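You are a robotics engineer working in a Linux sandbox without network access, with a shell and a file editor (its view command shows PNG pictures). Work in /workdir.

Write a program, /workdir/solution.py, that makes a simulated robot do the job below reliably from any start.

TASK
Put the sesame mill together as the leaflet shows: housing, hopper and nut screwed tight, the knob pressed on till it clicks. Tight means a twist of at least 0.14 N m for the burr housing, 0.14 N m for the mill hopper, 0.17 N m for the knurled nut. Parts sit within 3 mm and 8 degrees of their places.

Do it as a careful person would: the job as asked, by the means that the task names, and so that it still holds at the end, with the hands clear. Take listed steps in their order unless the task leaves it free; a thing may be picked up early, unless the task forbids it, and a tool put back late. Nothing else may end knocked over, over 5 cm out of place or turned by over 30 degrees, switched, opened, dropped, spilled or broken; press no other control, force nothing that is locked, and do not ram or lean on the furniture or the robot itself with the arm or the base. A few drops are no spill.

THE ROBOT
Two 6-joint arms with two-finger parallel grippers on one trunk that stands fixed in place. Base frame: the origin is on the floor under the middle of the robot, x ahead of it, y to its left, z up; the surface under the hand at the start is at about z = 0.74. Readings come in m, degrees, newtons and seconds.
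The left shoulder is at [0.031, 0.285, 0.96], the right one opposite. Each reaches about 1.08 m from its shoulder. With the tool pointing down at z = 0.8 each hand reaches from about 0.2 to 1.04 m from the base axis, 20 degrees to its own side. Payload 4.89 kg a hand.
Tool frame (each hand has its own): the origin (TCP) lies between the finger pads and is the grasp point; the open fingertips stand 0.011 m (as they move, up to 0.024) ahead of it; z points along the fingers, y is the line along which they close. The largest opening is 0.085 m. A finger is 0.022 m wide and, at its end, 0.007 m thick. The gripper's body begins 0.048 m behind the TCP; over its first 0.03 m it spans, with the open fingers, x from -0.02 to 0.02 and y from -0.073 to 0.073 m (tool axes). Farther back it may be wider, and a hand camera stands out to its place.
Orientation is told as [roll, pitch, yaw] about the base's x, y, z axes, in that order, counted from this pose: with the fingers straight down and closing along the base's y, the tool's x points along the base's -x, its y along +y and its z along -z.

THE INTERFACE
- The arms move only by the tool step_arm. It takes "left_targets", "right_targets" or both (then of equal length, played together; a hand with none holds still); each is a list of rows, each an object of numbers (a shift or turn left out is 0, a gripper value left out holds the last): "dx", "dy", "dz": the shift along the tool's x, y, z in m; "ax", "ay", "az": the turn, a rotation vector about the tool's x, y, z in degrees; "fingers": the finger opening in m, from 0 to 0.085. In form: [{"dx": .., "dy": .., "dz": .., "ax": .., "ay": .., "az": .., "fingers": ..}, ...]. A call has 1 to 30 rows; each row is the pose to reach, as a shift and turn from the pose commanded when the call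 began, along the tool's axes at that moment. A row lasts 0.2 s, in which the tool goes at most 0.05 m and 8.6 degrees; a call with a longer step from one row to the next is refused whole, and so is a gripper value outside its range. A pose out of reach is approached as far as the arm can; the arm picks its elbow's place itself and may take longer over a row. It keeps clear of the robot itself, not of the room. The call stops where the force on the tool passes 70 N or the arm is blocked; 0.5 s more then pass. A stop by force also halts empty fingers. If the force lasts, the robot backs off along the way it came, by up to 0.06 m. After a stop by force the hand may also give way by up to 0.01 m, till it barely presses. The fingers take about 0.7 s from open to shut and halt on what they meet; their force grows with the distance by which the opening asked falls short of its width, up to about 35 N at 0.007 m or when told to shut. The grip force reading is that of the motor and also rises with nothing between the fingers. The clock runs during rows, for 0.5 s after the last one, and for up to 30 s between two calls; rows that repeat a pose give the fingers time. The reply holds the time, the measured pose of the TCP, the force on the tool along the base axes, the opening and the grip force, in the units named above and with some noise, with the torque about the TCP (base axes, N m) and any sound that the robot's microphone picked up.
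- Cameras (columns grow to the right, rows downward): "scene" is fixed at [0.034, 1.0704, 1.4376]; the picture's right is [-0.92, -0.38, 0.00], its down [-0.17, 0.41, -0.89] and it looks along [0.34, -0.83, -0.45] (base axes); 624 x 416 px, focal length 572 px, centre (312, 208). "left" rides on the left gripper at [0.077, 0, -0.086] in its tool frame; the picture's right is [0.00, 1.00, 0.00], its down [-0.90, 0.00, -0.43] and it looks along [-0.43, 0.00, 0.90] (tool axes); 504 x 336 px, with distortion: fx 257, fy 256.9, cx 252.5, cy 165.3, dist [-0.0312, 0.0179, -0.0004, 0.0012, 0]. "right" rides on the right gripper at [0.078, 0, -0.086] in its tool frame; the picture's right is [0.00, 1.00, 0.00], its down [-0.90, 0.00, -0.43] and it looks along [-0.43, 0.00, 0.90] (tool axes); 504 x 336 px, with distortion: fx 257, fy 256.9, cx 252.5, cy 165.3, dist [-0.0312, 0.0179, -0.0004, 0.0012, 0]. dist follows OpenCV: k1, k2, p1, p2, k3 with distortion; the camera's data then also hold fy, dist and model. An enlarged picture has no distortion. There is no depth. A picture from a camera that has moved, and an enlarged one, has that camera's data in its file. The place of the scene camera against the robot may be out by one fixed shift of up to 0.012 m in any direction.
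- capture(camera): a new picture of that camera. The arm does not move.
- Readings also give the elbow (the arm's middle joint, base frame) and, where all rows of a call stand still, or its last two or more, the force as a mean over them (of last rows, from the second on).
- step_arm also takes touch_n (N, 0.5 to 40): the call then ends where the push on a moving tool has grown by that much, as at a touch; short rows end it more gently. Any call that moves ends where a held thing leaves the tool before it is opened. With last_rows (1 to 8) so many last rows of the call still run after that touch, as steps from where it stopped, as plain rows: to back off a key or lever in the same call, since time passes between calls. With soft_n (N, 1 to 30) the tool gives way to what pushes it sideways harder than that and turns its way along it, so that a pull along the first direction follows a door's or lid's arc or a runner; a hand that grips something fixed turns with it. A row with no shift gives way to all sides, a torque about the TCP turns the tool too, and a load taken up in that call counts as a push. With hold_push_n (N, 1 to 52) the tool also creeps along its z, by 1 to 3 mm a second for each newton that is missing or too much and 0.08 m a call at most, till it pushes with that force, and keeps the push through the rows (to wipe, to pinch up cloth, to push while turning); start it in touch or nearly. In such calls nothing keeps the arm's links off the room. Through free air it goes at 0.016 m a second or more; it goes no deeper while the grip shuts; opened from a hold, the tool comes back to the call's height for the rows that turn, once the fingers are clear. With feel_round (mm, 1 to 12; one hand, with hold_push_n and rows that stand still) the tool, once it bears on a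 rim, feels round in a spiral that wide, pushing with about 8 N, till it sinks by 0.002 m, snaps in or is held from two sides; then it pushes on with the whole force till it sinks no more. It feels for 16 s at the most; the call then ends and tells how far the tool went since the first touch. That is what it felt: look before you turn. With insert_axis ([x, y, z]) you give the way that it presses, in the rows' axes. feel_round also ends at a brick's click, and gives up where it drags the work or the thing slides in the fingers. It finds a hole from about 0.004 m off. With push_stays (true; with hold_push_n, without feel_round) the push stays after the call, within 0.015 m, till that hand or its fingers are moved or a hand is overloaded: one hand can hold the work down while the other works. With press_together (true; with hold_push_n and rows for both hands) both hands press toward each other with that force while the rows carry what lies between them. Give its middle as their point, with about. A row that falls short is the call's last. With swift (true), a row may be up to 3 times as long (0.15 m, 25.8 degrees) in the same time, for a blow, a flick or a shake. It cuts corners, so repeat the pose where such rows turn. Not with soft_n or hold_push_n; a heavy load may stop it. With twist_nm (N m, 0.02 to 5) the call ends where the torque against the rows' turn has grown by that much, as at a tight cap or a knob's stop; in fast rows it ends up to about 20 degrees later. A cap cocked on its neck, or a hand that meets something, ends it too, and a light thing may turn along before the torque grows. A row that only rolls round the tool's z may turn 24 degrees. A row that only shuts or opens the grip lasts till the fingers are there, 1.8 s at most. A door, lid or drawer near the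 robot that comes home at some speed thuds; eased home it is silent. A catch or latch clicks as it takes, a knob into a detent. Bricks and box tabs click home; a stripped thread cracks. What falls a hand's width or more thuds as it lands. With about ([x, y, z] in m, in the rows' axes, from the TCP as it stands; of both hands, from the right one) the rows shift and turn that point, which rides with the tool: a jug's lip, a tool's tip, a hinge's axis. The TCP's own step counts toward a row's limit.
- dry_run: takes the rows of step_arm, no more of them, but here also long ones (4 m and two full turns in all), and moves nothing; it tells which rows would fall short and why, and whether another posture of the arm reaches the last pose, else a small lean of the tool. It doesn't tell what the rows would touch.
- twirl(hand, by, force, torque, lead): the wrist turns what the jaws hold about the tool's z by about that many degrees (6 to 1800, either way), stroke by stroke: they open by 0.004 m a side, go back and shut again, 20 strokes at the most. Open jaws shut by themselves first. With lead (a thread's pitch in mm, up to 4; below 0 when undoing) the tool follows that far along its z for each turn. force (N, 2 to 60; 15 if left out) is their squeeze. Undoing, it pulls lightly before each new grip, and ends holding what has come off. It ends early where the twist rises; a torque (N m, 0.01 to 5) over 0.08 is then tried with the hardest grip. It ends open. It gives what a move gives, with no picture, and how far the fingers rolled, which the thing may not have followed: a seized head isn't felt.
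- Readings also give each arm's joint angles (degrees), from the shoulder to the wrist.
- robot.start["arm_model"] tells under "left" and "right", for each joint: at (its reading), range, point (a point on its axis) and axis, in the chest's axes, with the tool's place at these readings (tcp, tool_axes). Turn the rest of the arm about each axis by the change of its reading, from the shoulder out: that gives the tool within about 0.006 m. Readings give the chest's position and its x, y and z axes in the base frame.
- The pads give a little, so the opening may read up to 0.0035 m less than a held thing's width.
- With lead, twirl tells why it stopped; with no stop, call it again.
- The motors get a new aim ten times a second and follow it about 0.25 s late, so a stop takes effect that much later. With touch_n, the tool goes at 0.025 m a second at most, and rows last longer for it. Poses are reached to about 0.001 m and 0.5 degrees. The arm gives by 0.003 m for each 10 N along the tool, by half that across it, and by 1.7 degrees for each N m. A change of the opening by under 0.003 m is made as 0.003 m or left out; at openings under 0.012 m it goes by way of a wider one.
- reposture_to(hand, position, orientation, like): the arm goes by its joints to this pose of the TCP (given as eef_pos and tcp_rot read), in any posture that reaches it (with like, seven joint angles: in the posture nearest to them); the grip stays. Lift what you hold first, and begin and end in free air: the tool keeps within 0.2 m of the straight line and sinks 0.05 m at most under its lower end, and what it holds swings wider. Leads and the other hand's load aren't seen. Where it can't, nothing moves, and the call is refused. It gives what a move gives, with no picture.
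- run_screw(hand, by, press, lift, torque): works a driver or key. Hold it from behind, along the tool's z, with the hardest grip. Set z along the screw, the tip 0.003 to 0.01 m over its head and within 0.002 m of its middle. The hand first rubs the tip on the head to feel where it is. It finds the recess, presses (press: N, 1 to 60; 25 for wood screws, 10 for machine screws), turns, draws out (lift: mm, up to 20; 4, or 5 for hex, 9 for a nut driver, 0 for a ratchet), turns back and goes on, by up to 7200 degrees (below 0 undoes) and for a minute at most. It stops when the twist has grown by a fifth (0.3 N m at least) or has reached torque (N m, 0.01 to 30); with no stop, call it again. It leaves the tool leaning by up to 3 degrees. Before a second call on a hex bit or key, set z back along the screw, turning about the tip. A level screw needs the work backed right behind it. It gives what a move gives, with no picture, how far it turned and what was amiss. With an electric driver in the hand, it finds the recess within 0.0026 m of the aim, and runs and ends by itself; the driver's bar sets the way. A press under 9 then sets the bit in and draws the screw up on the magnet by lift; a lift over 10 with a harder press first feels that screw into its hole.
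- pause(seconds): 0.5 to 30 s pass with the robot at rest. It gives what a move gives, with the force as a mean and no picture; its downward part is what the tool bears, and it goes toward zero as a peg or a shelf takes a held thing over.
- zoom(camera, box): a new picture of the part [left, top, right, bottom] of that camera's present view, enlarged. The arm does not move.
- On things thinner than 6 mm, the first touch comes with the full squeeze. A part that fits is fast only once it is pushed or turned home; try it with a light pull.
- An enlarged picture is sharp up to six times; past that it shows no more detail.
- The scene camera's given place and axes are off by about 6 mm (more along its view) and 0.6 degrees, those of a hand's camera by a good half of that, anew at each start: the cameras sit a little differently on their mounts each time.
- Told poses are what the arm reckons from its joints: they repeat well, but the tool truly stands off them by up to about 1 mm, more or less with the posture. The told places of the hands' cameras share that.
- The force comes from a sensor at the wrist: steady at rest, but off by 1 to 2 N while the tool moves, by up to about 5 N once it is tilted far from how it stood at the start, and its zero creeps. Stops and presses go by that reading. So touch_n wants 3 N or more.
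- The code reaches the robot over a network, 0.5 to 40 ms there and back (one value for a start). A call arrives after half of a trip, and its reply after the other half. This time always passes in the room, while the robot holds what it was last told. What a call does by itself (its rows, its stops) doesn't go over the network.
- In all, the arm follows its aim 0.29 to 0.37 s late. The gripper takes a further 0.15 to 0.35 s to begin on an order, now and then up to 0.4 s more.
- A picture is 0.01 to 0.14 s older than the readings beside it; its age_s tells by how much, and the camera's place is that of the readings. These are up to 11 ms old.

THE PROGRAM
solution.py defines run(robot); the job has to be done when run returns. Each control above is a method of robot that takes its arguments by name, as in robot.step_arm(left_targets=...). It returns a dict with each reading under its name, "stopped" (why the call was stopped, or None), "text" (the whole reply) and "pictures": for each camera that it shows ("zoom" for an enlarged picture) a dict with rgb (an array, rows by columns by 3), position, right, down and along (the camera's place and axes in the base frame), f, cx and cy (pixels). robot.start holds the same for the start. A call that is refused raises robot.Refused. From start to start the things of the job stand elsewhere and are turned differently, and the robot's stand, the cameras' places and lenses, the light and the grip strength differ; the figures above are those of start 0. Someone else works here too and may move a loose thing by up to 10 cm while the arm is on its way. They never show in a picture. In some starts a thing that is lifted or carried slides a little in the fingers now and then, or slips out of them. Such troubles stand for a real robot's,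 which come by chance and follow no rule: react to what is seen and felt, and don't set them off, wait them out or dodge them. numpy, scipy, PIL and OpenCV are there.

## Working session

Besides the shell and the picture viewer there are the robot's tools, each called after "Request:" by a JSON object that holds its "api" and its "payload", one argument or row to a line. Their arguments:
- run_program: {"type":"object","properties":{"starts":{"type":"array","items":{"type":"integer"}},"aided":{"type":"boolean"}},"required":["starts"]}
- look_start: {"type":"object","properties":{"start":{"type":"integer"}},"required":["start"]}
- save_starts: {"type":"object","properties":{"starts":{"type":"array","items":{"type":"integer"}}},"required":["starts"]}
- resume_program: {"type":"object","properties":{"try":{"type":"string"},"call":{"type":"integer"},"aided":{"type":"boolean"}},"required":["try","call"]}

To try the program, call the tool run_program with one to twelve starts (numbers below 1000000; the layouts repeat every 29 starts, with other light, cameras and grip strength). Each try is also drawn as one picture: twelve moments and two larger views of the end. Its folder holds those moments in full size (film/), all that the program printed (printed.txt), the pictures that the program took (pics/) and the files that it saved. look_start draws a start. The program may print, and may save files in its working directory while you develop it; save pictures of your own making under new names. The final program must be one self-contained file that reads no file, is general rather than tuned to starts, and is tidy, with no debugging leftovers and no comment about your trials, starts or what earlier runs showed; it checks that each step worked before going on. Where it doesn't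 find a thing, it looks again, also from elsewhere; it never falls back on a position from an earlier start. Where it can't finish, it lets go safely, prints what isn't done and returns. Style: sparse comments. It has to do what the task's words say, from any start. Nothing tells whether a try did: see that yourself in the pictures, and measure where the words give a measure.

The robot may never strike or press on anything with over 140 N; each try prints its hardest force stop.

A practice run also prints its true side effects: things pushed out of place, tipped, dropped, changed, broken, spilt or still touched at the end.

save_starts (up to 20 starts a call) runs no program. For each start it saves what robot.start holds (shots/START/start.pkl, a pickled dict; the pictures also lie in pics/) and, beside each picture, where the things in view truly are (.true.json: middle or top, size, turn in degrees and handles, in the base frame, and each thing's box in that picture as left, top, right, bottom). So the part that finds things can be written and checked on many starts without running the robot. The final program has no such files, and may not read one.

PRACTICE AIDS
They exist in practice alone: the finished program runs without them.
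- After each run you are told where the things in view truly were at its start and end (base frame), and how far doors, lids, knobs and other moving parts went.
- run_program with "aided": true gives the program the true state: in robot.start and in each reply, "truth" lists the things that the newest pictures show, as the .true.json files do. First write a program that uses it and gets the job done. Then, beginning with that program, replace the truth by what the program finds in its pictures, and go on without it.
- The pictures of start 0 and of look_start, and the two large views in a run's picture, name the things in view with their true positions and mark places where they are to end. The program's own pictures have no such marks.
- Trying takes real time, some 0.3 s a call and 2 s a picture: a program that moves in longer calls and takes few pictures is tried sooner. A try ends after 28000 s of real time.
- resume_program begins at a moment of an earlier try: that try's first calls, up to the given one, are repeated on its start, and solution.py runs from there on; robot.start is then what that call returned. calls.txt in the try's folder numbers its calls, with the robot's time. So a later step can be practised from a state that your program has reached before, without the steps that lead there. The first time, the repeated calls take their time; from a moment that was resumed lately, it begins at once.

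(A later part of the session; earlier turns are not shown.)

```bash
cd /workdir; cat src/vision.py src/hand.py
```

```text
class Shot:
    """A picture with the pose of its camera, and of the tool whose fingers may be in the way."""

    def __init__(self, picture, camera, tool, opening):
        self.f, self.centre = picture['f'], np.array([picture['cx'], picture['cy']])
        self.rgb = picture['rgb']
        if np.any(picture.get('dist', 0)):
            matrix = np.array([[self.f, 0, picture['cx']], [0, picture['fy'], picture['cy']], [0, 0, 1]])
            self.rgb = cv2.undistort(self.rgb, matrix, np.array(picture['dist'], float))
        self.camera, self.tool, self.opening = camera, tool, opening
        self.size = np.array(self.rgb.shape[1::-1])
        self.cache = {}

    @property
    def eye(self):
        return self.camera[:3, 3]

    def project(self, points):
        q = (points - self.eye) @ self.camera[:3, :3]
        return self.centre + self.f * q[..., :2] / np.maximum(q[..., 2:], 0.01)

    def on_level(self, pixels, z):
        rays = np.insert((pixels - self.centre) / self.f, 2, 1, -1) @ self.camera[:3, :3].T
        return self.eye + rays * (z - self.eye[2]) / np.minimum(rays[..., 2:], -1e-3)

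    def scale(self, point):
        return self.f / np.linalg.norm(point - self.eye)

    def behind_fingers(self, points):
        eye = apply(inv(self.tool), self.eye)
        rays = apply(inv(self.tool), points) - eye + 1e-9
        t = (finger_boxes(self.opening)[:, :, None] - eye) / rays
        enter = t.min(1).max(-1)
        return ((enter < t.max(1).min(-1)) & (enter < 0.995)).any(0)

    def shows(self, points):
        pixels = self.project(points)
        return ((pixels > 3) & (pixels < self.size - 4)).all(-1) & ~self.behind_fingers(points)

    def smooth(self, blur):
        if blur not in self.cache:
            self.cache[blur] = cv2.GaussianBlur(self.rgb.astype(np.float32), (0, 0), blur)
        return self.cache[blur]

    def grain(self, blur):
        """Edge direction as a doubled angle; its length nears 1 on clear edges."""
        if ('grain', blur) not in self.cache:
            gx, gy = (cv2.Sobel(self.smooth(blur), -1, *order, scale=0.125) for order in ((1, 0), (0, 1)))
            xx, yy, xy = (gx * gx).sum(2), (gy * gy).sum(2), (gx * gy).sum(2)
            self.cache['grain', blur] = np.dstack([xx - yy, 2 * xy]) / (xx + yy + (5 / blur) ** 2)[..., None]
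        return self.cache['grain', blur]

    def edges(self, shape, T, keyed=False, others=()):
        """The visible edge points of a part at pose T, their pixels and their normals in the picture."""
        local = shape.edges(apply(inv(T), self.eye), keyed)
        points, tangents = apply(T, local[:, :3]), local[:, 3:] @ T[:3, :3].T
        seen = self.shows(points)
        for other, at in others:
            seen &= ~other.hides(apply(inv(at), points), apply(inv(at), self.eye))
        return self.traced(points[seen], tangents[seen])

    def traced(self, points, tangents):
        pixels = self.project(points)
        return points, pixels, unit(self.project(points + tangents * 1e-4) - pixels)[:, ::-1] * [1, -1]

    def agreement(self, pixels, normals, blur):
        """Per point, how well the picture shows an edge with this normal, from -1 to 1."""
        doubled = np.stack([normals[..., 0] ** 2 - normals[..., 1] ** 2, 2 * normals[..., 0] * normals[..., 1]], -1)
        return (sample(self.grain(blur), pixels) * doubled).sum(-1)

    def edge_offsets(self, pixels, normals, spread):
        """Distance along each normal to the likeliest edge, and how clear that edge is."""
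        pitch = max(0.6, spread / 4)
        steps = np.arange(-11, 12) * pitch
        colours = sample(self.smooth(1 if spread < 5 else 2), pixels[:, None] + steps[:, None] * normals[:, None])
        slope = np.linalg.norm(colours[:, 2:] - colours[:, :-2], axis=2)
        before, here, after = slope[:, :-2], slope[:, 1:-1], slope[:, 2:]
        merit = np.sqrt(here) * np.exp(-0.5 * (steps[2:-2] / spread) ** 2) * ((here >= before) & (here > after))
        best = np.arange(len(pixels)), merit.argmax(1)
        a, b, c = before[best], here[best], after[best]
        offsets = steps[2:-2][best[1]] + pitch * np.clip(0.5 * (a - c) / np.minimum(a - 2 * b + c, -1e-6), -0.5, 0.5)
        return offsets, (merit[best] > 0) * b * b / (b * b + 60 * pitch ** 2)


def sample(image, pixels):
    if pixels.size == 0:
        return np.zeros(pixels.shape[:-1] + image.shape[2:])
    grid = np.float32(pixels.reshape(len(pixels), -1, 2))
    return cv2.remap(image, grid, None, cv2.INTER_LINEAR).reshape(pixels.shape[:-1] + image.shape[2:])


def match(shape, T, shots, keyed=False, others=(), blur=1):
    values = np.concatenate([s.agreement(*s.edges(shape, T, keyed, others)[1:], blur) for s in shots])
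    return values.sum() / (len(values) + 10)


def fit(shape, start, shots, slack, keyed=False, others=(), spreads=(2, 1.2, 0.7, 0.4, 0.3, 0.25), frame=np.eye(3), pivot=None):
    """Pull a part's pose onto the edges in the pictures; slack is the expected error along and about frame, in mm and degrees."""
    weight = np.diag(1 / (np.array(slack) * np.repeat([MM, np.pi / 180], 3)) ** 2)
    pivot = shape.middle if pivot is None else pivot
    T, moved = start, np.zeros(6)
    for spread in spreads:
        centre = apply(T, pivot)
        rows, gaps, trust = [], [], []
        for shot in shots:
            points, pixels, normals = shot.edges(shape, T, keyed, others)
            scale = shot.scale(centre)
            offsets, clear = shot.edge_offsets(pixels, normals, max(spread * MM * scale, 1.2))
            push = np.stack([((shot.project(points + 1e-4 * axis) - pixels) * normals).sum(1) for axis in frame.T], 1) * 1e4
            rows.append(np.c_[push, np.cross((points - centre) @ frame, push)] / scale)
            gaps.append(offsets / scale)
            trust.append(clear)
        rows, gaps, trust = np.vstack(rows), np.concatenate(gaps), np.concatenate(trust)
        step, noise = np.zeros(6), spread * MM
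        for _ in range(4):
            w = trust / (1 + ((gaps - rows @ step) / (0.6 * noise)) ** 2) / noise ** 2
            step = np.linalg.solve(rows.T * w @ rows + weight, rows.T * w @ gaps - weight @ moved)
        moved += step
        R = spin(frame @ step[3:], 180 / np.pi) @ T[:3, :3]
        T = pose(centre + frame @ step[:3] - R @ pivot, R)
    return T


def slide(shape, T, shots, radius, step=0.8 * MM, keyed=False, others=()):
    """Try a pose at all level shifts within radius; returns the best match and the pose there."""
    ticks = np.arange(-int(radius / step), int(radius / step) + 1) * step
    shifts = np.stack(np.meshgrid(ticks, ticks, [0]), -1).reshape(-1, 1, 3)
    values, count = np.zeros(len(shifts)), 10
    for shot in shots:
        points, _, normals = shot.edges(shape, T, keyed, others)
        every = len(points) // 100 + 1
        blur = max(round(0.6 * step * shot.scale(T[:3, 3])), 1)
        values += shot.agreement(shot.project(points[::every] + shifts), normals[::every], blur).sum(1)
        count += len(points[::every])
    return values.max() / count, shifted(T, shifts[values.argmax(), 0])


def find_key(shape, T, shots, others=()):
    """Turn a part about its axis to where its slots, lugs, hexagon or arm show best."""
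    turns = np.arange(-shape.period / 2, shape.period / 2, 1.5)
    values = np.zeros(len(turns))
    for k, turn in enumerate(turns):
        at = T @ pose(axes=spin(UP, turn))
        points, tangents = apply(at, shape.keys[:, :3]), shape.keys[:, 3:] @ at[:3, :3].T
        for shot in shots:
            seen = shot.shows(points)
            for other, place in [(shape, at), *others]:
                seen &= ~other.hides(apply(inv(place), points), apply(inv(place), shot.eye))
            values[k] += shot.agreement(*shot.traced(points[seen], tangents[seen])[1:], 1).sum()
    values = sum(np.roll(values, k) * w for k, w in zip(range(-2, 3), (1, 2, 3, 2, 1)))
    return T @ pose(axes=spin(UP, turns[values.argmax()]))


class Failure(Exception):
    """A step that did not work."""


class Dropped(Failure):
    """The held part has left the fingers."""


class Hand:
    """One arm with its gripper and camera."""

    def __init__(self, robot, name):
        self.robot, self.name = robot, name
        self.side = 1 if name == 'left' else -1
        self.links = Linkage(robot.start['arm_model'][name], np.array(robot.start['chest position']))
        self.sag = 0.0
        self.read(robot.start)
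        self.aim = self.now
        picture = robot.start['pictures'][name]
        self.mount = inv(self.now) @ pose(picture['position'], camera_axes(picture))
        self.lens = picture['f'], np.array([picture['cx'], picture['cy']]), np.array(picture['rgb'].shape[1::-1])
        self.misfit = np.zeros(6)
        self.part, self.held = None, np.eye(4)
        self.snapped = False

    def read(self, reply):
        position, turns, self.force, self.torque, opening = (
            np.array(reply[f'{self.name}_{key}'], float) for key in ('eef_pos', 'tcp_rot', 'wrist_force', 'torque', 'gripper_width'))
        self.now = pose(position - UP * self.sag, Rotation.from_euler('xyz', turns, degrees=True).as_matrix() @ DOWN)
        self.opening = float(opening)

    @property
    def yaw(self):
        return yaw_of(self.now @ pose(axes=DOWN))

    @property
    def load(self):
        return self.now @ self.held

    def follow(self, path, fingers=None, pace=1.0, rest=0, **options):
        """Moves through the poses; returns why it was stopped, or None."""
        steps, A = [], self.aim
        for B in path:
            turn = turn_of(A[:3, :3].T @ B[:3, :3])
            most = 22 if np.hypot(*turn[:2]) < 1e-3 and np.allclose(A[:3, 3], B[:3, 3], atol=1e-6) else 8.4
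            n = int(max(np.linalg.norm(B[:3, 3] - A[:3, 3]) / 0.045, np.linalg.norm(turn) / most) / pace) + 1
            steps += [between(A, B, (k + 1) / n) for k in range(n)]
            A = B
        steps += [A] * rest
        for first in range(0, len(steps), 30):
            rows = []
            for B in steps[first:first + 30]:
                step = inv(self.aim) @ B
                rows.append(dict(zip(('dx', 'dy', 'dz', 'ax', 'ay', 'az'), np.r_[step[:3, 3], turn_of(step[:3, :3])].tolist())))
                if fingers is not None:
                    rows[-1]['fingers'] = float(np.clip(fingers, 0, 0.085))
            reply = self.robot.step_arm(**{f'{self.name}_targets': rows}, **options)
            self.read(reply)
            self.snapped |= any(line.startswith('heard') and ('snap' in line or 'click' in line) for line in reply['text'].splitlines())
            stopped = reply['stopped']
            astray = stopped or 'hold_push_n' in options or np.linalg.norm(self.now[:3, 3] - B[:3, 3]) > 0.004
            self.aim = self.now if astray else B
            if stopped and self.part and 'left the tool' in stopped:
                raise Dropped(f'the {self.part} slipped out')
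            if stopped:
                return stopped
        return None

    def grip(self, opening):
        self.follow([self.aim], opening)

    def push(self, force, rows=3):
        self.follow([self.aim] * rows, hold_push_n=force)

    def roll(self, degrees, **options):
        """Turns clockwise about the tool's axis; returns whether the twist stopped it, and how far it got."""
        before = self.yaw
        stopped = self.follow([self.aim @ pose(axes=spin(UP, a)) for a in (degrees / 2, degrees)], **options)
        return bool(stopped), (before - self.yaw + 30) % 360 - 30

    def ease(self):
        """Takes off a push, whose aim lies deeper than the tool by the arm's give."""
        if self.force[2] > 4:
            self.follow([backed(self.aim, self.force[2] * 0.45 * MM)], rest=1)
            self.aim = self.now

    def settle(self, B):
        """Takes out the small error that a move leaves."""
        for _ in range(2):
            error = inv(self.now) @ B
            if np.linalg.norm(error[:3, 3]) < 0.25 * MM and np.linalg.norm(turn_of(error[:3, :3])) < 0.25:
                break
            self.aim = self.now
            self.follow([B], rest=1)
        self.aim = B

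    def camera(self, tool):
        return tool @ self.mount @ pose(self.misfit[:3], spin(self.misfit[3:], 180 / np.pi))

    def viewpoint(self, point, axes, distance, above=18):
        """The tool pose with these axes from which the point shows that many degrees above the picture's middle."""
        camera = self.camera(pose(axes=axes))
        ray = camera[:3, :3] @ [0, -np.sin(np.radians(above)), np.cos(np.radians(above))]
        return pose(point - distance * ray - camera[:3, 3], axes)

    def shoot(self, point=None, radius=None):
        """A whole picture, or an enlarged one of a ball round the point."""
        if point is None:
            picture = self.robot.capture(camera=self.name)['pictures'][self.name]
        else:
            f, centre, size = self.lens
            q = apply(inv(self.camera(self.now)), point)
            half = np.clip(f * radius * np.linalg.norm(q) / q[2] ** 2, size[1] / 12, size[1] / 2.2) * size / size[1]
            middle = np.clip(centre + f * q[:2] / max(q[2], 0.01), half, size - half)
            box = np.round(np.r_[middle - half, middle + half]).astype(int).tolist()
            picture = self.robot.zoom(camera=self.name, box=box)['pictures']['zoom']
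        tool = pose(self.now[:3, 3], camera_axes(picture) @ self.mount[:3, :3].T)
        return Shot(picture, self.camera(tool), tool, self.opening)


def camera_axes(picture):
    return Rotation.from_matrix(np.column_stack([picture['right'], picture['down'], picture['along']])).as_matrix()


def facing(yaw=0.0, pitch=0.0):
    """Tool axes: pointing down, pitched toward the camera's side by so many degrees, then turned about the vertical."""
    return spin(UP, yaw) @ spin([0, 1, 0], -pitch) @ DOWN
```

```bash
cd /workdir; cat src/survey.py src/scene.py
```

```text
CELL = 0.0025
CELLS = np.stack(np.meshgrid(np.arange(0.12, 1.12, CELL), np.arange(-0.72, 0.72, CELL), [0], indexing='ij'), -1)[:, :, 0]
# log lightness, red and blue of each part against the table's grey
TONES = {
    'cup': (-0.2, -0.18, -0.06), 'housing': (0, 0.02, -0.04), 'shaft': (0, 0.08, -0.15), 'cone': (0.27, 0.02, -0.05),
    'ring': (0.25, 0.02, -0.05), 'sleeve': (-0.8, 0.09, -0.07), 'hopper': (0, 0.06, -0.13), 'lid': (0, 0.24, -0.26),
    'crank': (0.1, 0.05, -0.1), 'nut': (0, 0.15, -0.85), 'knob': (-0.1, 0.3, -0.33)}


def tone(rgb):
    logs = np.log(rgb + 5)
    return np.stack([logs[..., 1], logs[..., 0] - logs[..., 1], logs[..., 2] - logs[..., 1]], -1)


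class Chart:
    """The table from above, pieced together from wide shots."""

    def __init__(self, shots, table):
        self.shots, self.cells = shots, CELLS + UP * (table + 0.008)
        weights, tones, corners = [], [], []
        for shot in shots:
            seen = np.uint8(shot.shows(self.cells[::4, ::4].reshape(-1, 3))).reshape(self.cells[::4, ::4].shape[:2])
            seen = cv2.resize(cv2.erode(seen, np.ones((3, 3), np.uint8)), self.cells.shape[1::-1]) > 0
            distance = np.linalg.norm(self.cells - shot.eye, axis=-1)
            seen &= distance < 0.7
            pixels = shot.project(self.cells)
            seen_tones = tone(sample(shot.smooth(1), pixels))
            plain = seen_tones[seen]
            greyness = plain @ [-0.5, -2, 2]
            shot.grey = np.median(plain[greyness >= np.percentile(greyness, 70)], 0)
            grain, spread = shot.grain(1), 0.009 * shot.f / (shot.eye[2] - table)
            corner = cv2.GaussianBlur(np.linalg.norm(grain, axis=2), (0, 0), spread)
            corner -= np.linalg.norm(cv2.GaussianBlur(grain, (0, 0), spread), axis=2)
            weights.append(seen / distance ** 4)
            tones.append(seen_tones - shot.grey)
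            corners.append(np.log(sample(corner, pixels) + 0.02))
        weights = np.array(weights) / (np.sum(weights, 0) + 1e-9)
        self.tones = np.float32((np.array(tones) * weights[..., None]).sum(0))
        self.corners = np.float32(np.exp((np.array(corners) * weights).sum(0)) * (weights.sum(0) > 0.5))

    def stamp(self, image, patches, yaws, allowed):
        """The level pose at which patches (x, y, half sizes, weight) sum up most of the image."""
        ticks = np.arange(-0.27, 0.271, CELL)
        around = np.stack(np.meshgrid(ticks, ticks, [0], indexing='ij'), -1)[:, :, 0]
        found = []
        for yaw in yaws:
            local = (around @ spin(UP, yaw))[..., :2]
            kernel = sum(weight * np.clip((half - abs(local - at)) / CELL + 0.5, 0, 1).prod(-1) for at, half, weight in patches)
            response = np.where(allowed, cv2.filter2D(image, -1, np.float32(kernel), borderType=cv2.BORDER_CONSTANT), -np.inf)
            found.append((response.max(), pose(CELLS.reshape(-1, 3)[response.argmax()], spin(UP, yaw))))
        return max(found, key=lambda f: f[0])[1]

    def board(self, side):
        wood = np.clip(self.tones[..., 1] - self.tones[..., 2], 0.05, 0.25)
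        inner, edge, outer = (np.array(BOARD[:2]) + by for by in (-0.02, 0, 0.018))
        patches = [((0, 0), inner, -1), ((0, 0), edge, 2), ((0, 0), outer, -1)]
        return self.stamp(wood, patches, np.arange(-45, 45, 1.5), side * CELLS[..., 1] > 0.1)

    def leaflet(self, cup):
        """The middle of the leaflet's lower edge."""
        blue = self.tones[..., 0] + self.tones[..., 2]
        step = np.clip(np.roll(blue, -3, 0) - np.roll(blue, 3, 0), 0.05, 0.3) - 0.05
        patches = [((0, 0), (0.005, 0.21), 2), ((0, 0), (0.005, 0.26), -1)]
        ahead = CELLS - cup
        return self.stamp(step, patches, np.arange(-24, 25, 1.5), (abs(ahead[..., 0] - 0.19) < 0.13) & (abs(ahead[..., 1]) < 0.25))

    def spots(self, allowed, most):
        """Places with edges in all directions, the clearest first."""
        smooth = cv2.GaussianBlur(self.corners, (0, 0), 0.005 / CELL)
        peaks = (smooth >= cv2.dilate(smooth, np.ones((15, 15), np.uint8))) & (smooth > 0.12) & allowed
        return self.cells[peaks][np.argsort(-smooth[peaks])[:most]]

    def nearest(self, point, count=3):
        shots = [shot for shot in self.shots if shot.shows(point + np.array([[0, 0, 0], [0, 0, 0.03]])).all()]
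        return sorted(shots, key=lambda shot: np.linalg.norm(shot.eye - point))[:count]


def likeness(name, T, shots):
    """How well the colour at that pose suits the part, up to 1."""
    shape, seen = SHAPES[name], [np.empty((0, 3))]
    for shot in shots:
        points = apply(T, shape.skin[~shape.hides(shape.skin, apply(inv(T), shot.eye))])
        seen.append(tone(sample(shot.smooth(1), shot.project(points[shot.shows(points)]))) - shot.grey)
    seen = np.vstack(seen)
    return np.exp(-(((np.median(seen, 0) - TONES[name]) / [1.0, 0.25, 0.5]) ** 2).sum()) if len(seen) else 0.0


BOARD = 0.14, 0.13, 0.009


class Solid:
    """A box, or with two half sizes a cylinder, round the origin of T."""

    def __init__(self, T, *half):
        self.back, self.half = inv(T), np.array(half)

    def distance(self, points):
        q = apply(self.back, points)
        if len(self.half) == 2:
            q = np.c_[np.hypot(q[:, 0], q[:, 1]), q[:, 2]]
        q = abs(q) - self.half


def solids_of(name, T):
    shape = SHAPES[name]
    if name == 'cup':
        return [Solid(T @ pose((0, 0, 0.006)), 0.043, 0.006), Solid(T @ pose(shape.middle), 0.03, 0.023)]
    if name == 'shaft':
        return [Solid(T @ pose(shape.middle), 0.004, shape.height / 2), Solid(T @ pose((0, 0, 0.012)), 0.007, 0.002)]
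    found = [Solid(T @ pose(shape.middle), shape.radius, shape.height / 2)]
    if name == 'ring':
        found.append(Solid(T @ pose(shape.middle), 0.0243, 0.003, 0.003))
    if name == 'crank':
        found += [Solid(T @ pose((0.04, 0, 0.002)), 0.034, 0.006, 0.002), Solid(T @ pose((PIN, 0, 0.01)), 0.003, 0.008)]
    return found


def hull(opening):
    """Balls (x, y, z, r) that fill out the gripper and its camera, in the tool's frame."""
    balls = []
    for low, high in [*finger_boxes(opening), [(-0.02, -0.04, -0.08), (0.02, 0.04, -0.048)]]:
        ticks = [np.linspace(a, b, int((b - a) / 0.009) + 2) for a, b in zip(low, high)]
        balls.append(np.stack(np.meshgrid(*ticks, [0]), -1).reshape(-1, 4))
    body = [(0, 0, z, 0.04) for z in np.arange(-0.11, -0.24, -0.025)]
    return np.vstack(balls + body + [(0.08, 0, -0.096, 0.024), (0.055, 0, -0.115, 0.018)])


def points_of(name, T):
    """Points all over a part at pose T."""
    shape = SHAPES[name]
    return apply(T, np.vstack([shape.rims[::4, :3], shape.keys[::4, :3], shape.skin, np.outer(np.linspace(0, 2, 12), shape.middle)]))


class Scene:
    """Where things are, and how to move among them."""

    def __init__(self, robot):
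        self.hands = self.left, self.right = Hand(robot, 'left'), Hand(robot, 'right')
        self.table = 0.74
        self.parts = {}
        self.boards = []
        # till the table has been charted, anything as tall as the shaft may stand anywhere
        self.fixtures = [self.blanket(0.11)]

    def blanket(self, height):
        return Solid(pose((0, 0, self.table + height - 1)), 3, 3, 1)

    def floors(self):
        return [self.blanket(0)] + [Solid(pose((x, y, self.table), spin(UP, yaw)), *BOARD) for x, y, yaw in self.boards]

    def things(self, without=None):
        return self.fixtures + [solid for name, T in self.parts.items() if name != without for solid in solids_of(name, T)]

    def levels(self, point, margin=0.0):
        """The heights of table and boards within margin of a point."""
        gap = min((np.max(abs(apply(board.back, point)[:2]) - BOARD[:2]) for board in self.floors()[1:]), default=1)
        return [self.table] * bool(gap >= -margin) + [self.table + BOARD[2]] * bool(gap < margin)

    def body(self, hand, opening=None):
        balls = hull(hand.opening if opening is None else opening)
        if hand.part:
            balls = np.vstack([balls, np.insert(points_of(hand.part, hand.held), 3, 0.002, 1)])
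        return balls

    def room(self, hand, poses, balls, solids):
        """The least gap between the arm and the solids over these poses; below 0 where one is out of reach."""
        if min(hand.links.slack(T) for T in poses) < 2:
            return -1.0
        points, radii = [], []
        for T in poses:
            elbow, *wrist = hand.links.solve(T)[1]
            points += [apply(T, balls[:, :3]), wrist, np.linspace(elbow, wrist[0], 6)]
            radii += [balls[:, 3], [0.06] * 3, [0.05] * 6]
        points, radii = np.vstack(points), np.concatenate(radii)
        return min((solid.distance(points) - radii).min() for solid in solids)

    def clear(self, hand, T):
        return self.room(hand, [T], self.body(hand), self.things() + [self.blanket(0.03)]) > 0.015

    def route(self, hand, A, B, opening=None):
        """The lowest clear way from A to B: up, across and down."""
        balls, solids = self.body(hand, opening), self.things() + [self.blanket(0.022 if hand.part else 0.047)]
        for height in np.arange(min(A[2, 3], B[2, 3]), self.table + 0.5, 0.015):
            a, b = hand.links.raised(A, height), hand.links.raised(B, height)
            if self.room(hand, [a, b], balls, solids) > 0.014:
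                way = [hand.links.raised(T, height) for T in hand.links.arc(a, b)]
                if self.room(hand, way, balls, solids) > 0.014:
                    return [a] * 3 * (a is not A) + way + [b, B] * (b is not B)
        raise Failure(f'the {hand.name} arm finds no clear way')

    def travel(self, hand, B, opening=None):
        if opening is None and np.allclose(hand.aim, B, atol=0.001):
            return
        stopped = hand.follow(self.route(hand, hand.aim, B, opening), opening, rest=2)
        if stopped or np.linalg.norm(hand.now[:3, 3] - B[:3, 3]) > 0.015:
            raise Failure(f'the {hand.name} arm did not arrive ({stopped or "out of reach"})')

    def park(self, hand):
        self.travel(hand, pose((0.42, hand.side * 0.55, self.table + 0.33), DOWN))

    def other(self, hand):
        return self.right if hand is self.left else self.left
```

```bash
cd /workdir; cat src/search.py; cat src/dev.py
```

```text
# the tilts at which a loose part comes to rest, the small ones on a board's edge
TILTS = {
    'cup': (0,), 'housing': (0, 11, 22), 'shaft': (0,), 'cone': (0,), 'ring': (0, 12, 24), 'sleeve': (0, 90), 'hopper': (0, 11, 22),
    'lid': (0, 11, 22), 'crank': (0,), 'nut': (0,), 'knob': (0, 56, 83)}

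# yaw, pitch, distance and angle above the picture's middle; the first six within reach are used
CALIBRATION_VIEWS = ((0, 28, 0.25, 10), (0, 0, 0.2, 22), (-90, 0, 0.205, 0), (-90, 0, 0.2, 22), (90, 0, 0.205, 0), (90, 0, 0.2, 22),
                     (0, 15, 0.2, 22), (45, 20, 0.22, 15), (-45, 20, 0.22, 15), (0, 10, 0.22, 0), (-60, 20, 0.24, 0), (60, 20, 0.24, 0))


def middle_of(name, T):
    return apply(T, SHAPES[name].middle)


def best_of(scored):
    return max(scored, key=lambda entry: entry[0])


class Search(Scene):
    """Finding and measuring the parts with the hands' cameras."""

    def calibrate(self, hand):
        """Learns how the camera sits on its mount from views of the cup's mouth. The first hand gives the table's height, the second adopts it."""
        cup = SHAPES['cup']
        mouth = loop(20.98, 46) * ([MM] * 3 + [1] * 3)
        seen = []
        self.park(self.other(hand))
        for yaw, pitch, distance, above in CALIBRATION_VIEWS:
            top = apply(self.parts['cup'], UP * cup.height)
            view = hand.viewpoint(top, facing(yaw, pitch), distance, above)
            if len(seen) == 6 or not self.clear(hand, view):
                continue
            self.travel(hand, view)
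            shot = hand.shoot(top, 0.04 if seen else 0.055)
            starts = (shifted(self.parts['cup'], unit(shot.eye - top) * nearer * MM) for nearer in range(-15, 16, 5))
            poses = (fit(cup, slide(cup, T, [shot], 0.022, 0.001)[1], [shot], [3, 3, 3, 0.5, 0.5, 1]) for T in starts)
            quality, T = best_of((match(cup, T, [shot]), T) for T in poses)
            note('calibrate', 'cup', [shot], T, 'match %.2f' % quality, quality > 0.5)  # DEV
            if quality < 0.35:
                raise Failure('the cup is not where it was')
            if not seen:
                self.parts['cup'] = pose((*T[:2, 3], self.table))
            points = apply(T, mouth[:, :3])
            _, pixels, normals = shot.traced(points[shot.shows(points)], mouth[shot.shows(points), 3:])
            offsets, clear = shot.edge_offsets(pixels, normals, 2.5)
            seen.append((shot, (pixels + normals * offsets[:, None])[clear > 0.3]))

        def gaps(x):
            hand.misfit = x[:6] * MM
            found = [x[:6] * 0.03, [0.1 * (x[8] - top[2] / MM)]]
            for shot, pixels in seen:
                shot.camera = hand.camera(shot.tool)
                found.append(np.linalg.norm(shot.on_level(pixels, x[8] * MM)[:, :2] / MM - x[6:8], axis=1) - 20.98)
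            return np.concatenate(found)

        best = least_squares(gaps, np.r_[hand.misfit, top] / MM, loss='soft_l1', f_scale=0.15)
        print('calibrate', hand.name, len(seen), best.x.round(2), round(np.percentile(abs(gaps(best.x)), 90), 3))  # DEV
        if np.percentile(abs(gaps(best.x)), 90) > 0.6 or len(seen) < 4:
            hand.misfit = np.zeros(6)
            raise Failure(f'the views of the {hand.name} camera do not agree')
        foot = best.x[6:] * MM - UP * cup.height
        if self.other(hand).misfit.any():
            hand.sag = foot[2] - self.table
            hand.now, hand.aim = (shifted(T, -UP * hand.sag) for T in (hand.now, hand.aim))
        else:
            self.table = foot[2]
        self.parts['cup'] = pose((*foot[:2], self.table))

    def survey(self, ahead, aside):
        """Wide shots from high up, in rows that end well short of the wall behind the leaflet."""
        farthest = max(self.parts['cup'][0, 3] + 0.2 if 'cup' in self.parts else 0, 0.62)
        shots = []
        for hand in sorted(self.hands, key=lambda hand: hand.side * hand.aim[1, 3]):
            for x in np.arange(0.27 + ahead, min(farthest, 0.85), 0.14)[::-1 if hand.aim[0, 3] > 0.45 else 1]:
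                view = pose((x, hand.side * aside, self.table + 0.32), DOWN)
                if self.clear(hand, view):
                    self.travel(hand, view)
                    shots.append(hand.shoot())
        note('survey', '', shots, None, quiet=True)  # DEV
        return Chart(shots, self.table)

    def furnish(self, chart):
        """Takes the boards, the leaflet and the wall from the chart."""
        self.boards = [(*B[:2, 3], yaw_of(B)) for B in map(chart.board, (1, -1))]
        edge = shifted(chart.leaflet(self.parts['cup'][:3, 3]), UP * self.table)
        self.fixtures = [Solid(edge @ pose(axes=posture(36, 0)) @ pose((0.1, 0, 0.165)), 0.1, 0.21, 0.165),
                         Solid(pose((edge[0, 3] + 1.27, 0, 1)), 1, 3, 3)]
        print('boards', np.round(self.boards, 3).tolist(), 'leaflet', ptxt(edge))  # DEV

    def guesses(self, name, middle, rough=False):
        """Poses in which a loose part may rest with its middle over that point."""
        shape, found = SHAPES[name], []
        r, z = (shape.section - [0, shape.height / 2]).T
        levels = self.levels(middle, 0 if rough else 0.03)
        if name == 'shaft':
            levels = [level for level in levels if level > self.table]
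        for tilt in TILTS[name]:
            if rough and 0 < tilt < 60:
                continue
            height = (r * np.sin(np.radians(tilt)) - z * np.cos(np.radians(tilt))).max()
            step = 10 if name == 'crank' else 360 if tilt == 0 else 30 if tilt < 40 or rough and name == 'knob' else 15
            for level in [self.table + 0.019] + levels * (not rough) if name == 'crank' else [self.table] if 0 < tilt < 60 else levels:
                found += [pose((*middle[:2], level + height), posture(tilt, heading)) @ pose(-shape.middle) for heading in range(0, 360, step)]
        return found

    def near(self, name, point):
        return [(SHAPES[other], T) for other, T in self.parts.items() if other != name and np.linalg.norm(T[:2, 3] - point[:2]) < 0.09]

    def candidates(self, name, shot, middle, radius, step, count):
        """The poses round a point that suit an enlarged picture best."""
        shape, keyed, others = SHAPES[name], name == 'crank', self.near(name, middle)
        tried = sorted((slide(shape, T, [shot], radius, step, keyed, others) for T in self.guesses(name, middle)), key=lambda t: -t[0])
        return [fit(shape, T, [shot], [3, 3, 3, 6, 6, 6], keyed, others) for _, T in tried[:count]]

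    def taken(self, name, T):
        """Whether a known part is in the way of this pose."""
        points = points_of(name, T)
        return any(solid.distance(points).min() < -0.003 for other, at in self.parts.items() for solid in solids_of(other, at))

    def leads(self, chart, names):
        """Likely poses of the parts in the wide shots, the likeliest first."""
        found = []
        leaflet = self.fixtures[0].distance(chart.cells.reshape(-1, 3) + UP * 0.05).reshape(chart.corners.shape) < 0.03
        for spot in chart.spots(~leaflet | (not self.boards), 48):
            shots = chart.nearest(spot)
            for name in names * bool(shots):
                shape = SHAPES[name]
                radius = max(0.014 + 0.7 * shape.radius, 0.02)
                tried = [slide(shape, T, shots, radius, 0.002, name == 'crank') for T in self.guesses(name, spot, True)]
                found += [(value * likeness(name, T, shots), name, T) for value, T in sorted(tried, key=lambda t: -t[0])[:1]]
        return [lead for lead in sorted(found, key=lambda lead: -lead[0]) if lead[0] > 0.08]

    def glance(self, chart, point, names):
        """Enlarges a place from the nearest survey pose; returns the merit and pose of each of the parts if it were there."""
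        wide = chart.nearest(point)
        hand = self.left if wide[0].tool[1, 3] > 0 else self.right
        self.travel(hand, wide[0].tool)
        shot = hand.shoot(point, 0.07 if {'shaft', 'crank'} & set(names) else 0.05)
        found = []
        for name in names:
            poses = [T for T in self.candidates(name, shot, point, 0.018, 0.0015, 3) if not self.taken(name, T)]
            merits = [match(SHAPES[name], T, [shot], name == 'crank', self.near(name, point)) * np.sqrt(likeness(name, T, wide)) for T in poses]
            found.append(best_of([(0, None), *zip(merits, poses)]))
        k = max(range(len(names)), key=lambda k: found[k][0])  # DEV
        note('glance', names[k], [shot], found[k][1], ' '.join('%s %.2f' % (n, f[0]) for n, f in sorted(zip(names, found), key=lambda e: -e[1][0])[:3]))  # DEV
        return found

    def assign(self, names, glances):
        """Gives each part the place that suits it, at most one part to a place; returns their merits."""
        merits = np.array([[merit for merit, _ in found] for found in glances])
        given = {}
        for name in names:
            self.parts.pop(name, None)
        for row, column in zip(*linear_sum_assignment(merits * (merits > 0.4), maximize=True)):
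            merit, T = glances[row][column]
            if merit > 0.4:
                given[names[column]] = merit
                self.parts[names[column]] = pose((*T[:2, 3], self.table)) if names[column] == 'cup' else T
        return given

    def find(self, names):
        """Searches the table for those of the parts whose places are not known, if need be again from elsewhere."""
        for ahead, aside in ((0, 0.27), (0.06, 0.42), (0.03, 0.2)):
            missing = [name for name in names if name not in self.parts]
            if not missing:
                return
            chart = self.survey(ahead, aside)
            if 'cup' in self.parts and not self.boards:
                self.furnish(chart)
            points, glances, unsure = [], [], missing
            for value, name, T in self.leads(chart, missing):
                if not unsure or len(points) > len(missing) + 8:
                    break
                point = middle_of(name, T)
                fresh = all(np.linalg.norm(point - before) > 0.012 for before in points) and not self.taken(name, T)
                if fresh and (name in unsure or value > 0.45) and chart.nearest(point):
                    points.append(point)
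                    glances.append(self.glance(chart, point, missing))
                    merits = self.assign(missing, glances)
                    unsure = [name for name in missing if merits.get(name, 0) < 0.5]

    def view_from_above(self, hand, point, distance, above=18):
        views = (hand.viewpoint(point, facing(yaw * hand.side, pitch), distance + more, above)
                 for more in (0, 0.04, 0.1) for pitch in (0, 15, -15) for yaw in (0, 45, -45, 90, -90, 135, -135))
        for view in views:
            if self.clear(hand, view):
                return view
        raise Failure(f'the {hand.name} arm cannot look there')

    def locate(self, hand, name):
        """Measures a part from two sides of the place where it was last seen."""
        shape, before, keyed = SHAPES[name], self.parts[name], name == 'crank'
        middle, others = middle_of(name, before), self.near(name, before[:3, 3])
        top = middle + UP * shape.height / 2 * abs(before[2, 2])
        self.travel(hand, self.view_from_above(hand, top, 0.165))
        shots = [hand.shoot(top if name == 'shaft' else middle, 0.06 if keyed else (0.012 if name == 'shaft' else shape.reach) + 0.012)]
        poses = self.candidates(name, shots[0], middle, 0.012, 0.0008, 8)
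        self.travel(hand, self.view_from_above(hand, middle, 0.19 + (shape.height / 2 if name == 'shaft' else 0), -3))
        shots.append(hand.shoot(middle, 0.06 if keyed else shape.reach + 0.008))
        poses = [fit(shape, T, shots, [3, 3, 5, 6, 6, 6], keyed, others) for T in poses]
        T = max(poses, key=lambda T: match(shape, T, shots, keyed, others))
        free = T  # DEV
        if tilt_of(T) < 4:
            T = fit(shape, pose(middle_of(name, T) - shape.middle, spin(UP, yaw_of(T))), shots, [2, 2, 2, 0.01, 0.01, 1], keyed, others)
        if shape.period:
            T = fit(shape, find_key(shape, T, shots, others), shots, [1, 1, 1, 0.01, 0.01, 3], True, others, (0.7, 0.4, 0.3), T[:3, :3])
        quality = [match(shape, T, [shot], True, others) for shot in shots]
        note('locate', name, shots, T, 'match %.2f %.2f free %s' % (*quality, ptxt(free)))  # DEV
        self.parts[name] = T
        if min(quality) < 0.33:
            del self.parts[name]
            raise Failure(f'the {name} is not where it was')


# ---- dev wrapper
import re, pickle, base64, zlib, traceback, io
from PIL import Image, ImageDraw
np.set_printoptions(suppress=True, linewidth=200)
LOG = []
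COUNT = [0]
NAMES = dict(cup='mill cup', shaft='mill shaft', cone='cone burr', ring='ring burr', sleeve='spacer sleeve', lid='hopper lid', crank='mill crank',
             housing='burr housing', hopper='mill hopper', nut='knurled nut', knob='crank knob')


def ptxt(T):
    return '(%.1f %.1f %.1f t%.1f>%.0f y%.1f)' % (*(T[:3, 3] * 1000), angle(T[:3, 2], UP), np.degrees(np.arctan2(T[1, 2], T[0, 2])), yaw_of(T))


def note(tag, name, shots, T, text='', quiet=False):
    if not quiet:
        print('[%d]' % COUNT[0], tag, name, '' if T is None else ptxt(T), text)
    LOG.append((COUNT[0], tag, name, [{k: v for k, v in s.__dict__.items() if k != 'cache'} for s in shots], T, text))


class Proxy:
    def __init__(self, robot):
        self.__dict__['r'] = robot

    def __getattr__(self, k):
        v = getattr(self.r, k)
        if k in ('start', 'Refused'):
            return v

        def f(**a):
            COUNT[0] += 1
            o = v(**a)
            CLOCK[0] = o.get('t', CLOCK[0])
            if o['stopped'] and 'as much as was asked' not in o['stopped'] and 'amount asked' not in o['stopped']:
                print('[%d] STOP' % COUNT[0], o['stopped'][:200])
            for line in o['text'].split('\n'):
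                if 'heard' in line.lower():
                    print('[%d] SOUND' % COUNT[0], line[:200])
            return o
        return f


CLOCK = [0]


def snapshot(job, tag):
    state = dict(count=COUNT[0], job={k: v for k, v in job.__dict__.items() if k not in ('hands', 'fixtures', 'left', 'right')},
                 fixtures=[(s.back, s.half) for s in job.fixtures],
                 hands=[{k: v for k, v in h.__dict__.items() if k not in ('robot', 'links')} for h in job.hands])
    pickle.dump(state, open('state_%s.pkl' % tag, 'wb'))
    print('[%d] snapshot %s t=%.0f' % (COUNT[0], tag, CLOCK[0]))


def restore(job):
    state = pickle.loads(zlib.decompress(base64.b64decode(STATE)))
    COUNT[0] = state['count']
    job.__dict__.update(state['job'])
    for h, d in zip(job.hands, state['hands']):
        h.__dict__.update(d)
    job.fixtures = [Solid(inv(b), *half) for b, half in state['fixtures']]


def resume(job, left):
    if STATE:
        restore(job)
    return [name for name in left if name not in job.mill]


def true_survey(job):
    have = {t['name']: t for t in job.left.robot.start['truth']}
    job.fixtures = []
    best = min(TRUTH, key=lambda L: sum(np.abs(np.array(L[n]['centre']) - have[n]['centre']).sum() for n in have if n in L))
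    for k, n in NAMES.items():
        if n not in best:
            continue
        t = best[n]
        R = spin(UP, t['yaw']) if t['tilt'] < 45 else posture(t['tilt'], t['yaw'])
        job.parts[k] = pose(t['centre'], R) @ pose(-SHAPES[k].middle - ([0.032, 0, 0.003] if k == 'crank' else np.zeros(3)))
    for n in ('burr board', 'crank board'):
        job.boards.append((*best[n]['centre'][:2], best[n]['yaw'] + 90))
    t = best['mill leaflet']
    job.fixtures.append(Solid(pose(t['centre'], spin(UP, t['yaw'] + 90) @ spin([0, 1, 0], 36)) @ pose((0.1, 0, 0)), 0.1, 0.21, 0.165))
    job.fixtures.append(Solid(pose((t['centre'][0] + 1.19, 0, 1)), 1, 3, 3))


_print = print
TRACE = []


def print(*a):
    line = ' '.join(map(str, a))
    TRACE.append(line)
    if re.match(r'Again|Not |The mill|end t|Traceback|.*(SLID|SOUND heard: thud|STOP)', line):
        _print(line[:150] if not line.startswith('Traceback') else line)


def run(robot):
    if STATE:
        robot.start.update(pickle.loads(zlib.decompress(base64.b64decode(MODEL))))
    try:
        main(Proxy(robot))
    except Exception:
        print(traceback.format_exc())
    finally:
        print('end t=%.0f calls=%d' % (CLOCK[0], COUNT[0]))
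        pickle.dump(LOG, open('log.pkl', 'wb'))
        open('trace.txt', 'w').write('\n'.join(TRACE) + '\n')
```

```bash
cd /workdir; sed -n 1,265p src/job.py
```

```text
ORDER = ['housing', 'shaft', 'cone', 'ring', 'sleeve', 'hopper', 'lid', 'crank', 'nut', 'knob']
# width, height of the fingertips over the part's foot (mm), directions in which the jaws may close
ROUND = range(0, 360, 15)
GRIPS = {
    'cup': (59, 24, ROUND), 'housing': (58, 11, ROUND), 'shaft': (7, 72, range(0, 360, 60)), 'cone': (18, 15, range(0, 360, 60)), 'ring': (40.8, 18, ROUND),
    'sleeve': (15, 25, ROUND), 'hopper': (58, 30, ROUND), 'lid': (58, 8.5, ROUND), 'crank': (19, 3, (90,)),
    'nut': (24, 3.5, ROUND), 'knob': (24, 12, ROUND)}
# height of each part's foot in the finished mill (mm)
SEATS = {'cup': 0, 'housing': 38.2, 'shaft': 39.2, 'cone': 53, 'ring': 52.4, 'sleeve': 77.8, 'hopper': 60.6, 'lid': 103.7, 'crank': 123.4,
         'nut': 135.2, 'knob': 127}
# pitch, and height over the seat at which the thread begins (mm)
THREADS = {'housing': (3, 4.6), 'hopper': (3, 4.6), 'nut': (1, 6.6)}
# the part that a keyed part has to be turned to, and the angle between the ways it fits
MATES = {'cone': ('shaft', 60), 'crank': ('shaft', 60), 'ring': ('housing', 180)}


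def width_of(name):
    return GRIPS[name][0] * MM


class Handling(Search):
    """Picking parts up and setting them down."""

    def __init__(self, robot):
        super().__init__(robot)
        self.origins = {}
        self.blocked = []

    def merit(self, hand, G, opening, name):
        """How freely the open hand comes in to a part; below 0 where it does not."""
        poses, balls = [G, backed(G, 0.02), backed(G, 0.05)], hull(opening)
        floor, side = (self.room(hand, poses, balls, solids) / MM for solids in (self.floors(), self.things(name)))
        tried = sum(np.linalg.norm(G[:3, 3] - B[:3, 3]) < 0.01 and abs(G[:3, 1] @ B[:3, 1]) > 0.8 for B in self.blocked)
        ease = min(floor, side) if min(floor, side) < 0.5 else 2 * min(floor, 3) + min(side, 8) + min(hand.links.slack(G), 20) / 5
        return ease - 12 * tried

    def grasps(self, name, slant=0):
        _, height, directions = GRIPS[name]
        fingertips = self.parts[name] @ pose((0, 0, height * MM + 0.011 * abs(np.sin(np.radians(slant)))))
        return [backed(fingertips @ pose(axes=facing(direction - 90, slant)), tip(width_of(name))) for direction in directions]

    def choose(self, hand, name, grasps):
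        """The best of the grasps: its merit, its pose and the opening to come in with."""
        return best_of((self.merit(hand, G, width_of(name) + spare, name) * (0.9 + spare * 6) - angle(G[:3, 0], DOWN[:, 0]) / 180, G, width_of(name) + spare)
                       for G in grasps for spare in (0.018, 0.01))

    def depth(self, name, held, opening):
        """How far the hand backs off till its fingertips are clear of the part."""
        return tip(opening) - points_of(name, held)[:, 2].min() + 0.009

    def take(self, hand, name, G, opening):
        self.blocked.append(G)
        above = backed(G, self.depth(name, inv(G) @ self.parts[name], opening))
        self.travel(hand, above, opening)
        hand.settle(above)
        hand.follow([G], touch_n=4, rest=1)
        if np.linalg.norm(hand.now[:3, 3] - G[:3, 3]) < 0.002:
            hand.settle(G)
            hand.grip(0)
        print('[%d] gripped' % COUNT[0], name, hand.opening, 'merit %.1f' % (self.merit(hand, G, opening, name) + 12), ptxt(hand.now @ pose(axes=DOWN)))  # DEV
        if abs(hand.opening - width_of(name)) > 0.003:
            hand.grip(max(opening, hand.opening + 0.008))
            hand.follow([above], pace=0.5)
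            raise Failure(f'the {name} was not gripped')
        self.blocked.pop()
        hand.part, hand.held = name, inv(hand.now) @ self.parts.pop(name)
        hand.follow([shifted(hand.aim, UP * 0.025)], pace=0.5, rest=1)

    def let_go(self, hand):
        hand.ease()
        name, hand.part = hand.part, None
        self.parts[name] = hand.load
        hand.grip(width_of(name) + 0.012)
        hand.aim = hand.now
        hand.follow([backed(hand.aim, self.depth(name, hand.held, hand.opening))], pace=0.5)

    def inspect(self, hand):
        """Measures how the part sits in the fingers, where it may have slid."""
        shape = SHAPES[hand.part]
        shot = hand.shoot(middle_of(hand.part, hand.load), shape.reach + 0.008)
        axes = shot.tool[:3, :3]
        kept = fit(shape, shot.tool @ hand.held, [shot], [0.06, 0.3, 0.06, 0.1, 0.1, 2], True, frame=axes)
        slips = (pose((x * MM, 0, z * MM), spin([0, 1, 0], turn)) for x in (-3, 0, 3) for z in (0, 4, 8) for turn in (-8, 0, 8))
        tried = sorted((shot.tool @ slip @ hand.held for slip in slips), key=lambda T: -match(shape, T, [shot], True, blur=4))
        slid = (fit(shape, T, [shot], [2, 0.5, 3, 1, 5, 3], True, frame=axes) for T in tried[:6])
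        quality, T = best_of([(match(shape, kept, [shot], True) + 0.08, kept)] + [(match(shape, T, [shot], True), T) for T in slid])
        note('held', hand.part, [shot], T, '%s match %.2f %s -> %s' % ('kept' if T is kept else 'SLID', match(shape, T, [shot], True), ptxt(pose(axes=DOWN) @ hand.held), ptxt(pose(axes=DOWN) @ inv(shot.tool) @ T)))  # DEV
        if hand.opening < width_of(hand.part) - 0.005:
            raise Dropped(f'the {hand.part} slipped out')
        if quality < 0.25:
            raise Failure(f'the {hand.part} sits askew in the fingers')
        hand.held = inv(shot.tool) @ T

    def set_down(self, hand, rest):
        """Lowers the held part to a resting pose and lets go."""
        self.travel(hand, shifted(rest @ inv(hand.held), UP * 0.02))
        try:
            self.inspect(hand)
        except Failure as trouble:
            if isinstance(trouble, Dropped):
                raise
        goal = rest @ inv(hand.held)
        hand.follow([shifted(goal, UP * 0.015)], rest=1)
        hand.follow([shifted(goal, -UP * 0.003)], touch_n=3)
        self.let_go(hand)

    def regrip(self, hand, foot, middle, yaw):
        """Takes a new grip at that yaw on the part whose foot is there, going by way of the middle yaw."""
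        name = hand.part
        hand.ease()
        hand.grip(width_of(name) + 0.01)
        hand.aim = hand.now
        place = foot + UP * (GRIPS[name][1] * MM + tip(width_of(name)))
        hand.follow([pose(place, facing(a)) for a in np.linspace(middle + wrap(hand.yaw - middle), yaw, 3)], rest=1)
        hand.grip(0)
        hand.held = inv(hand.now) @ pose(foot)
        if abs(hand.opening - width_of(name)) > 0.004:
            raise Failure(f'the grip on the {name} was lost')

    def free_spots(self, hand, name):
        """Level places near a part with room to take it from above, the nearest first."""
        radius, middle = SHAPES[name].radius, middle_of(name, self.parts[name])
        stands = [solid for other in ('shaft', 'cone', 'crank') if other in self.origins for solid in solids_of(other, self.origins[other])]
        spots = []
        for far in (0, 0.03, 0.06, 0.09, 0.13):
            for spot in (middle + spin(UP, heading) @ [far, 0, 0] for heading in range(0, 360 if far else 1, 30)):
                levels = self.levels(spot, radius + 0.01)
                spot = np.r_[spot[:2], levels[0]]
                gap = min(solid.distance(spot[None] + UP * 0.01)[0] for solid in self.things(name) + stands) - radius
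                if len(levels) == 1 and hand.links.slack(pose(spot + UP * 0.03, DOWN)) > 6 and spot[0] >= min(middle[0], 0.3):
                    spots.append((far + 4 * max(0.03 - gap, 0), spot))
        return [spot for _, spot in sorted(spots, key=lambda entry: entry[0])]

    def side_grasps(self, name, slant, flip):
        """Grasps on a lying part, with the hand at that angle to its axis; the deepest first."""
        along = 0.011 * np.sin(np.radians(slant)) + SHAPES[name].height / 2 - 0.009
        axes = facing(0, slant) @ spin(UP, flip)
        return [self.parts[name] @ backed(pose((depth * MM, 0, along), axes), tip(width_of(name))) for depth in range(5, -5, -1)]

    def plan(self, hand, name, kinds, rests):
        """The best pair of grasp and resting pose: its merit, the grasp, the opening and the pose."""
        plans = [(-np.inf, None, None, None)]
        for ease, G, opening in (self.choose(hand, name, grasps) for grasps in kinds):
            for k, rest in enumerate(rests):
                P = rest @ inv(self.parts[name]) @ G
                merit = min(ease, self.merit(hand, P, width_of(name) + 0.012, name))
                plans.append((merit - angle(G[:3, 0], P[:3, 0]) / 200 - 1.5 * k / len(rests), G, opening, rest))
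        return best_of(plans)

    def stand_up(self, hand, name):
        """Sets a part that lies, or stands awkwardly, on its foot in a free place; failing that, lays it where this can be done."""
        T, spots = self.parts[name], self.free_spots(hand, name)[:4]
        upright = [pose(spot, spin(UP, yaw)) for spot in spots for yaw in range(0, 360, 30)]
        if tilt_of(T) < 40:
            plan = self.plan(hand, name, [self.grasps(name, slant) for slant in (0, 15, -15, 30, -30)], upright)
        else:
            T = self.parts[name] = pose(T[:3, 3], posture(tilt_of(T), np.degrees(np.arctan2(T[1, 2], T[0, 2]))))
            slants = (58, 180), (54, 180), (50, 180), (25, 0), (30, 0), (35, 0)
            plan = self.plan(hand, name, [self.side_grasps(name, *slant) for slant in slants], upright)
            if plan[0] < 0:
                later = inv(T) @ self.side_grasps(name, *slants[0])[-1]
                lying = [P for spot in spots for P in self.guesses(name, spot, True)
                         if tilt_of(P) > 60 and self.merit(hand, P @ later, width_of(name) + 0.018, name) > 12]
                kinds = [self.side_grasps(name, tilt_of(T) + lean, flip) for lean in (0, 20, -20) for flip in (0, 180)]
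                plan = best_of([plan, self.plan(hand, name, kinds, lying)])
        merit, G, opening, rest = plan
        if merit < -6:
            raise Failure(f'the {name} cannot be reached')
        print('stand up', merit, ptxt(G @ pose(axes=DOWN)), ptxt(rest), ptxt(rest @ inv(T) @ G @ pose(axes=DOWN)))  # DEV
        self.origins[name] = rest
        self.take(hand, name, G, opening)
        self.set_down(hand, rest)


class Job(Handling):
    """Putting the mill together on its cup."""

    def __init__(self, robot):
        super().__init__(robot)
        self.mill = ['cup']

    @property
    def axis(self):
        return self.parts['cup'][:3, 3]

    def seat(self, name, yaw=0.0):
        return pose(self.axis + UP * SEATS[name] * MM, spin(UP, yaw))

    def top(self):
        return self.table + max(SEATS[name] * MM + SHAPES[name].height for name in self.mill)

    def others(self, name):
        return [(SHAPES[other], self.parts[other]) for other in self.mill if other != name]

    def fetch(self, name):
        """Picks a part up, upright and from above; returns the hand."""
        for _ in range(4):
            self.find([name])
            if name not in self.parts:
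                raise Failure(f'the {name} was not found')
            side = -self.parts['crank'][1, 0] if name == 'nut' else self.parts[name][1, 3]
            hand = self.left if side > 0 else self.right
            self.park(self.other(hand))
            loose = self.parts[name][2, 3] < self.table + 0.045
            if loose:
                self.locate(hand, name)
                self.origins[name] = self.parts[name]
            merit, G, opening = self.choose(hand, name, self.grasps(name))
            if tilt_of(self.parts[name]) < 40 and (merit > 0 or not loose):
                self.take(hand, name, G, opening)
                return hand
            self.stand_up(hand, name)
        raise Failure(f'the {name} does not stay upright')

    def shift_mill(self, by):
        for name in self.mill:
            self.parts[name] = shifted(self.parts[name], by * [1, 1, 0])

    def widest(self):
        return next(name for name in ('lid', 'hopper', 'housing', 'cup') if name in self.mill)

    def measure_mill(self, hand):
        """Whether the mill shows near its known place, which is then corrected."""
        name = self.widest()
        shape, T = SHAPES[name], self.parts[name]
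        shot = hand.shoot(apply(T, UP * shape.height), 0.04)
        self.shift_mill(slide(shape, T, [shot], 0.01, others=self.others(name))[1][:3, 3] - T[:3, 3])
        start, others = self.parts[name], self.others(name)
        found = fit(shape, start, [shot], [2, 2, 0.05, 0.05, 0.05, 0.1], others=others)
        if shape.period and 'ring' not in self.mill:
            found = fit(shape, find_key(shape, found, [shot], others), [shot], [1, 1, 0.05, 0.05, 0.05, 3], True, others, (0.7, 0.4, 0.3))
        note('mill', name, [shot], found, 'match %.2f' % match(shape, found, [shot], others=others))  # DEV
        self.shift_mill(found[:3, 3] - start[:3, 3])
        self.parts[name] = self.seat(name, yaw_of(found))
        return match(shape, found, [shot], others=others) > 0.35

    def find_mill(self, hand):
        name = self.widest()
        shape, T = SHAPES[name], self.parts[name]
        self.travel(hand, self.view_from_above(hand, np.r_[self.axis[:2], self.top()], 0.3, 22))
        shot = hand.shoot(T[:3, 3], 0.17)
        value, found = slide(shape, T, [shot], 0.13, 0.002, others=self.others(name))
        note('find', name, [shot], found, 'match %.2f' % value)  # DEV
        self.shift_mill(found[:3, 3] - T[:3, 3])

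    def measure_shaft(self, hand):
        shape = SHAPES['tip']
        T = self.seat('shaft', yaw_of(self.parts['shaft']))
        foot = T[:3, 3]
        shot = hand.shoot(apply(T, UP * shape.height), 0.012)
        T = slide(shape, T, [shot], 0.007, 0.25 * MM)[1]
        T = fit(shape, T, [shot], [1, 1, 0.1, 0.05, 0.05, 0.1], spreads=(0.5, 0.3, 0.2))
        T = fit(shape, find_key(shape, T, [shot]), [shot], [1, 1, 0.1, 0.05, 0.05, 5], True, spreads=(0.3, 0.2, 0.15))
        note('shaft', 'tip', [shot], T, 'match %.2f' % match(shape, T, [shot], True))  # DEV
        lean = np.cross(UP, unit(apply(T, UP * shape.height) - foot))
        self.parts['shaft'] = pose(foot, spin(lean, 180 / np.pi) @ spin(UP, yaw_of(T)))

    def measure_crank(self, hand):
        """The crank's direction, and how far it droops on the shaft."""
        shape, others = SHAPES['crank'], self.others('crank')
        shot = hand.shoot(apply(self.parts['crank'], np.array([PIN / 2, 0, 0])), 0.05)
        droops = (self.seat('crank') @ pose(axes=posture(droop, heading)) for heading in range(0, 360, 3) for droop in (0, 6))
        tried = sorted(droops, key=lambda T: -match(shape, T, [shot], True, others, 4))
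```

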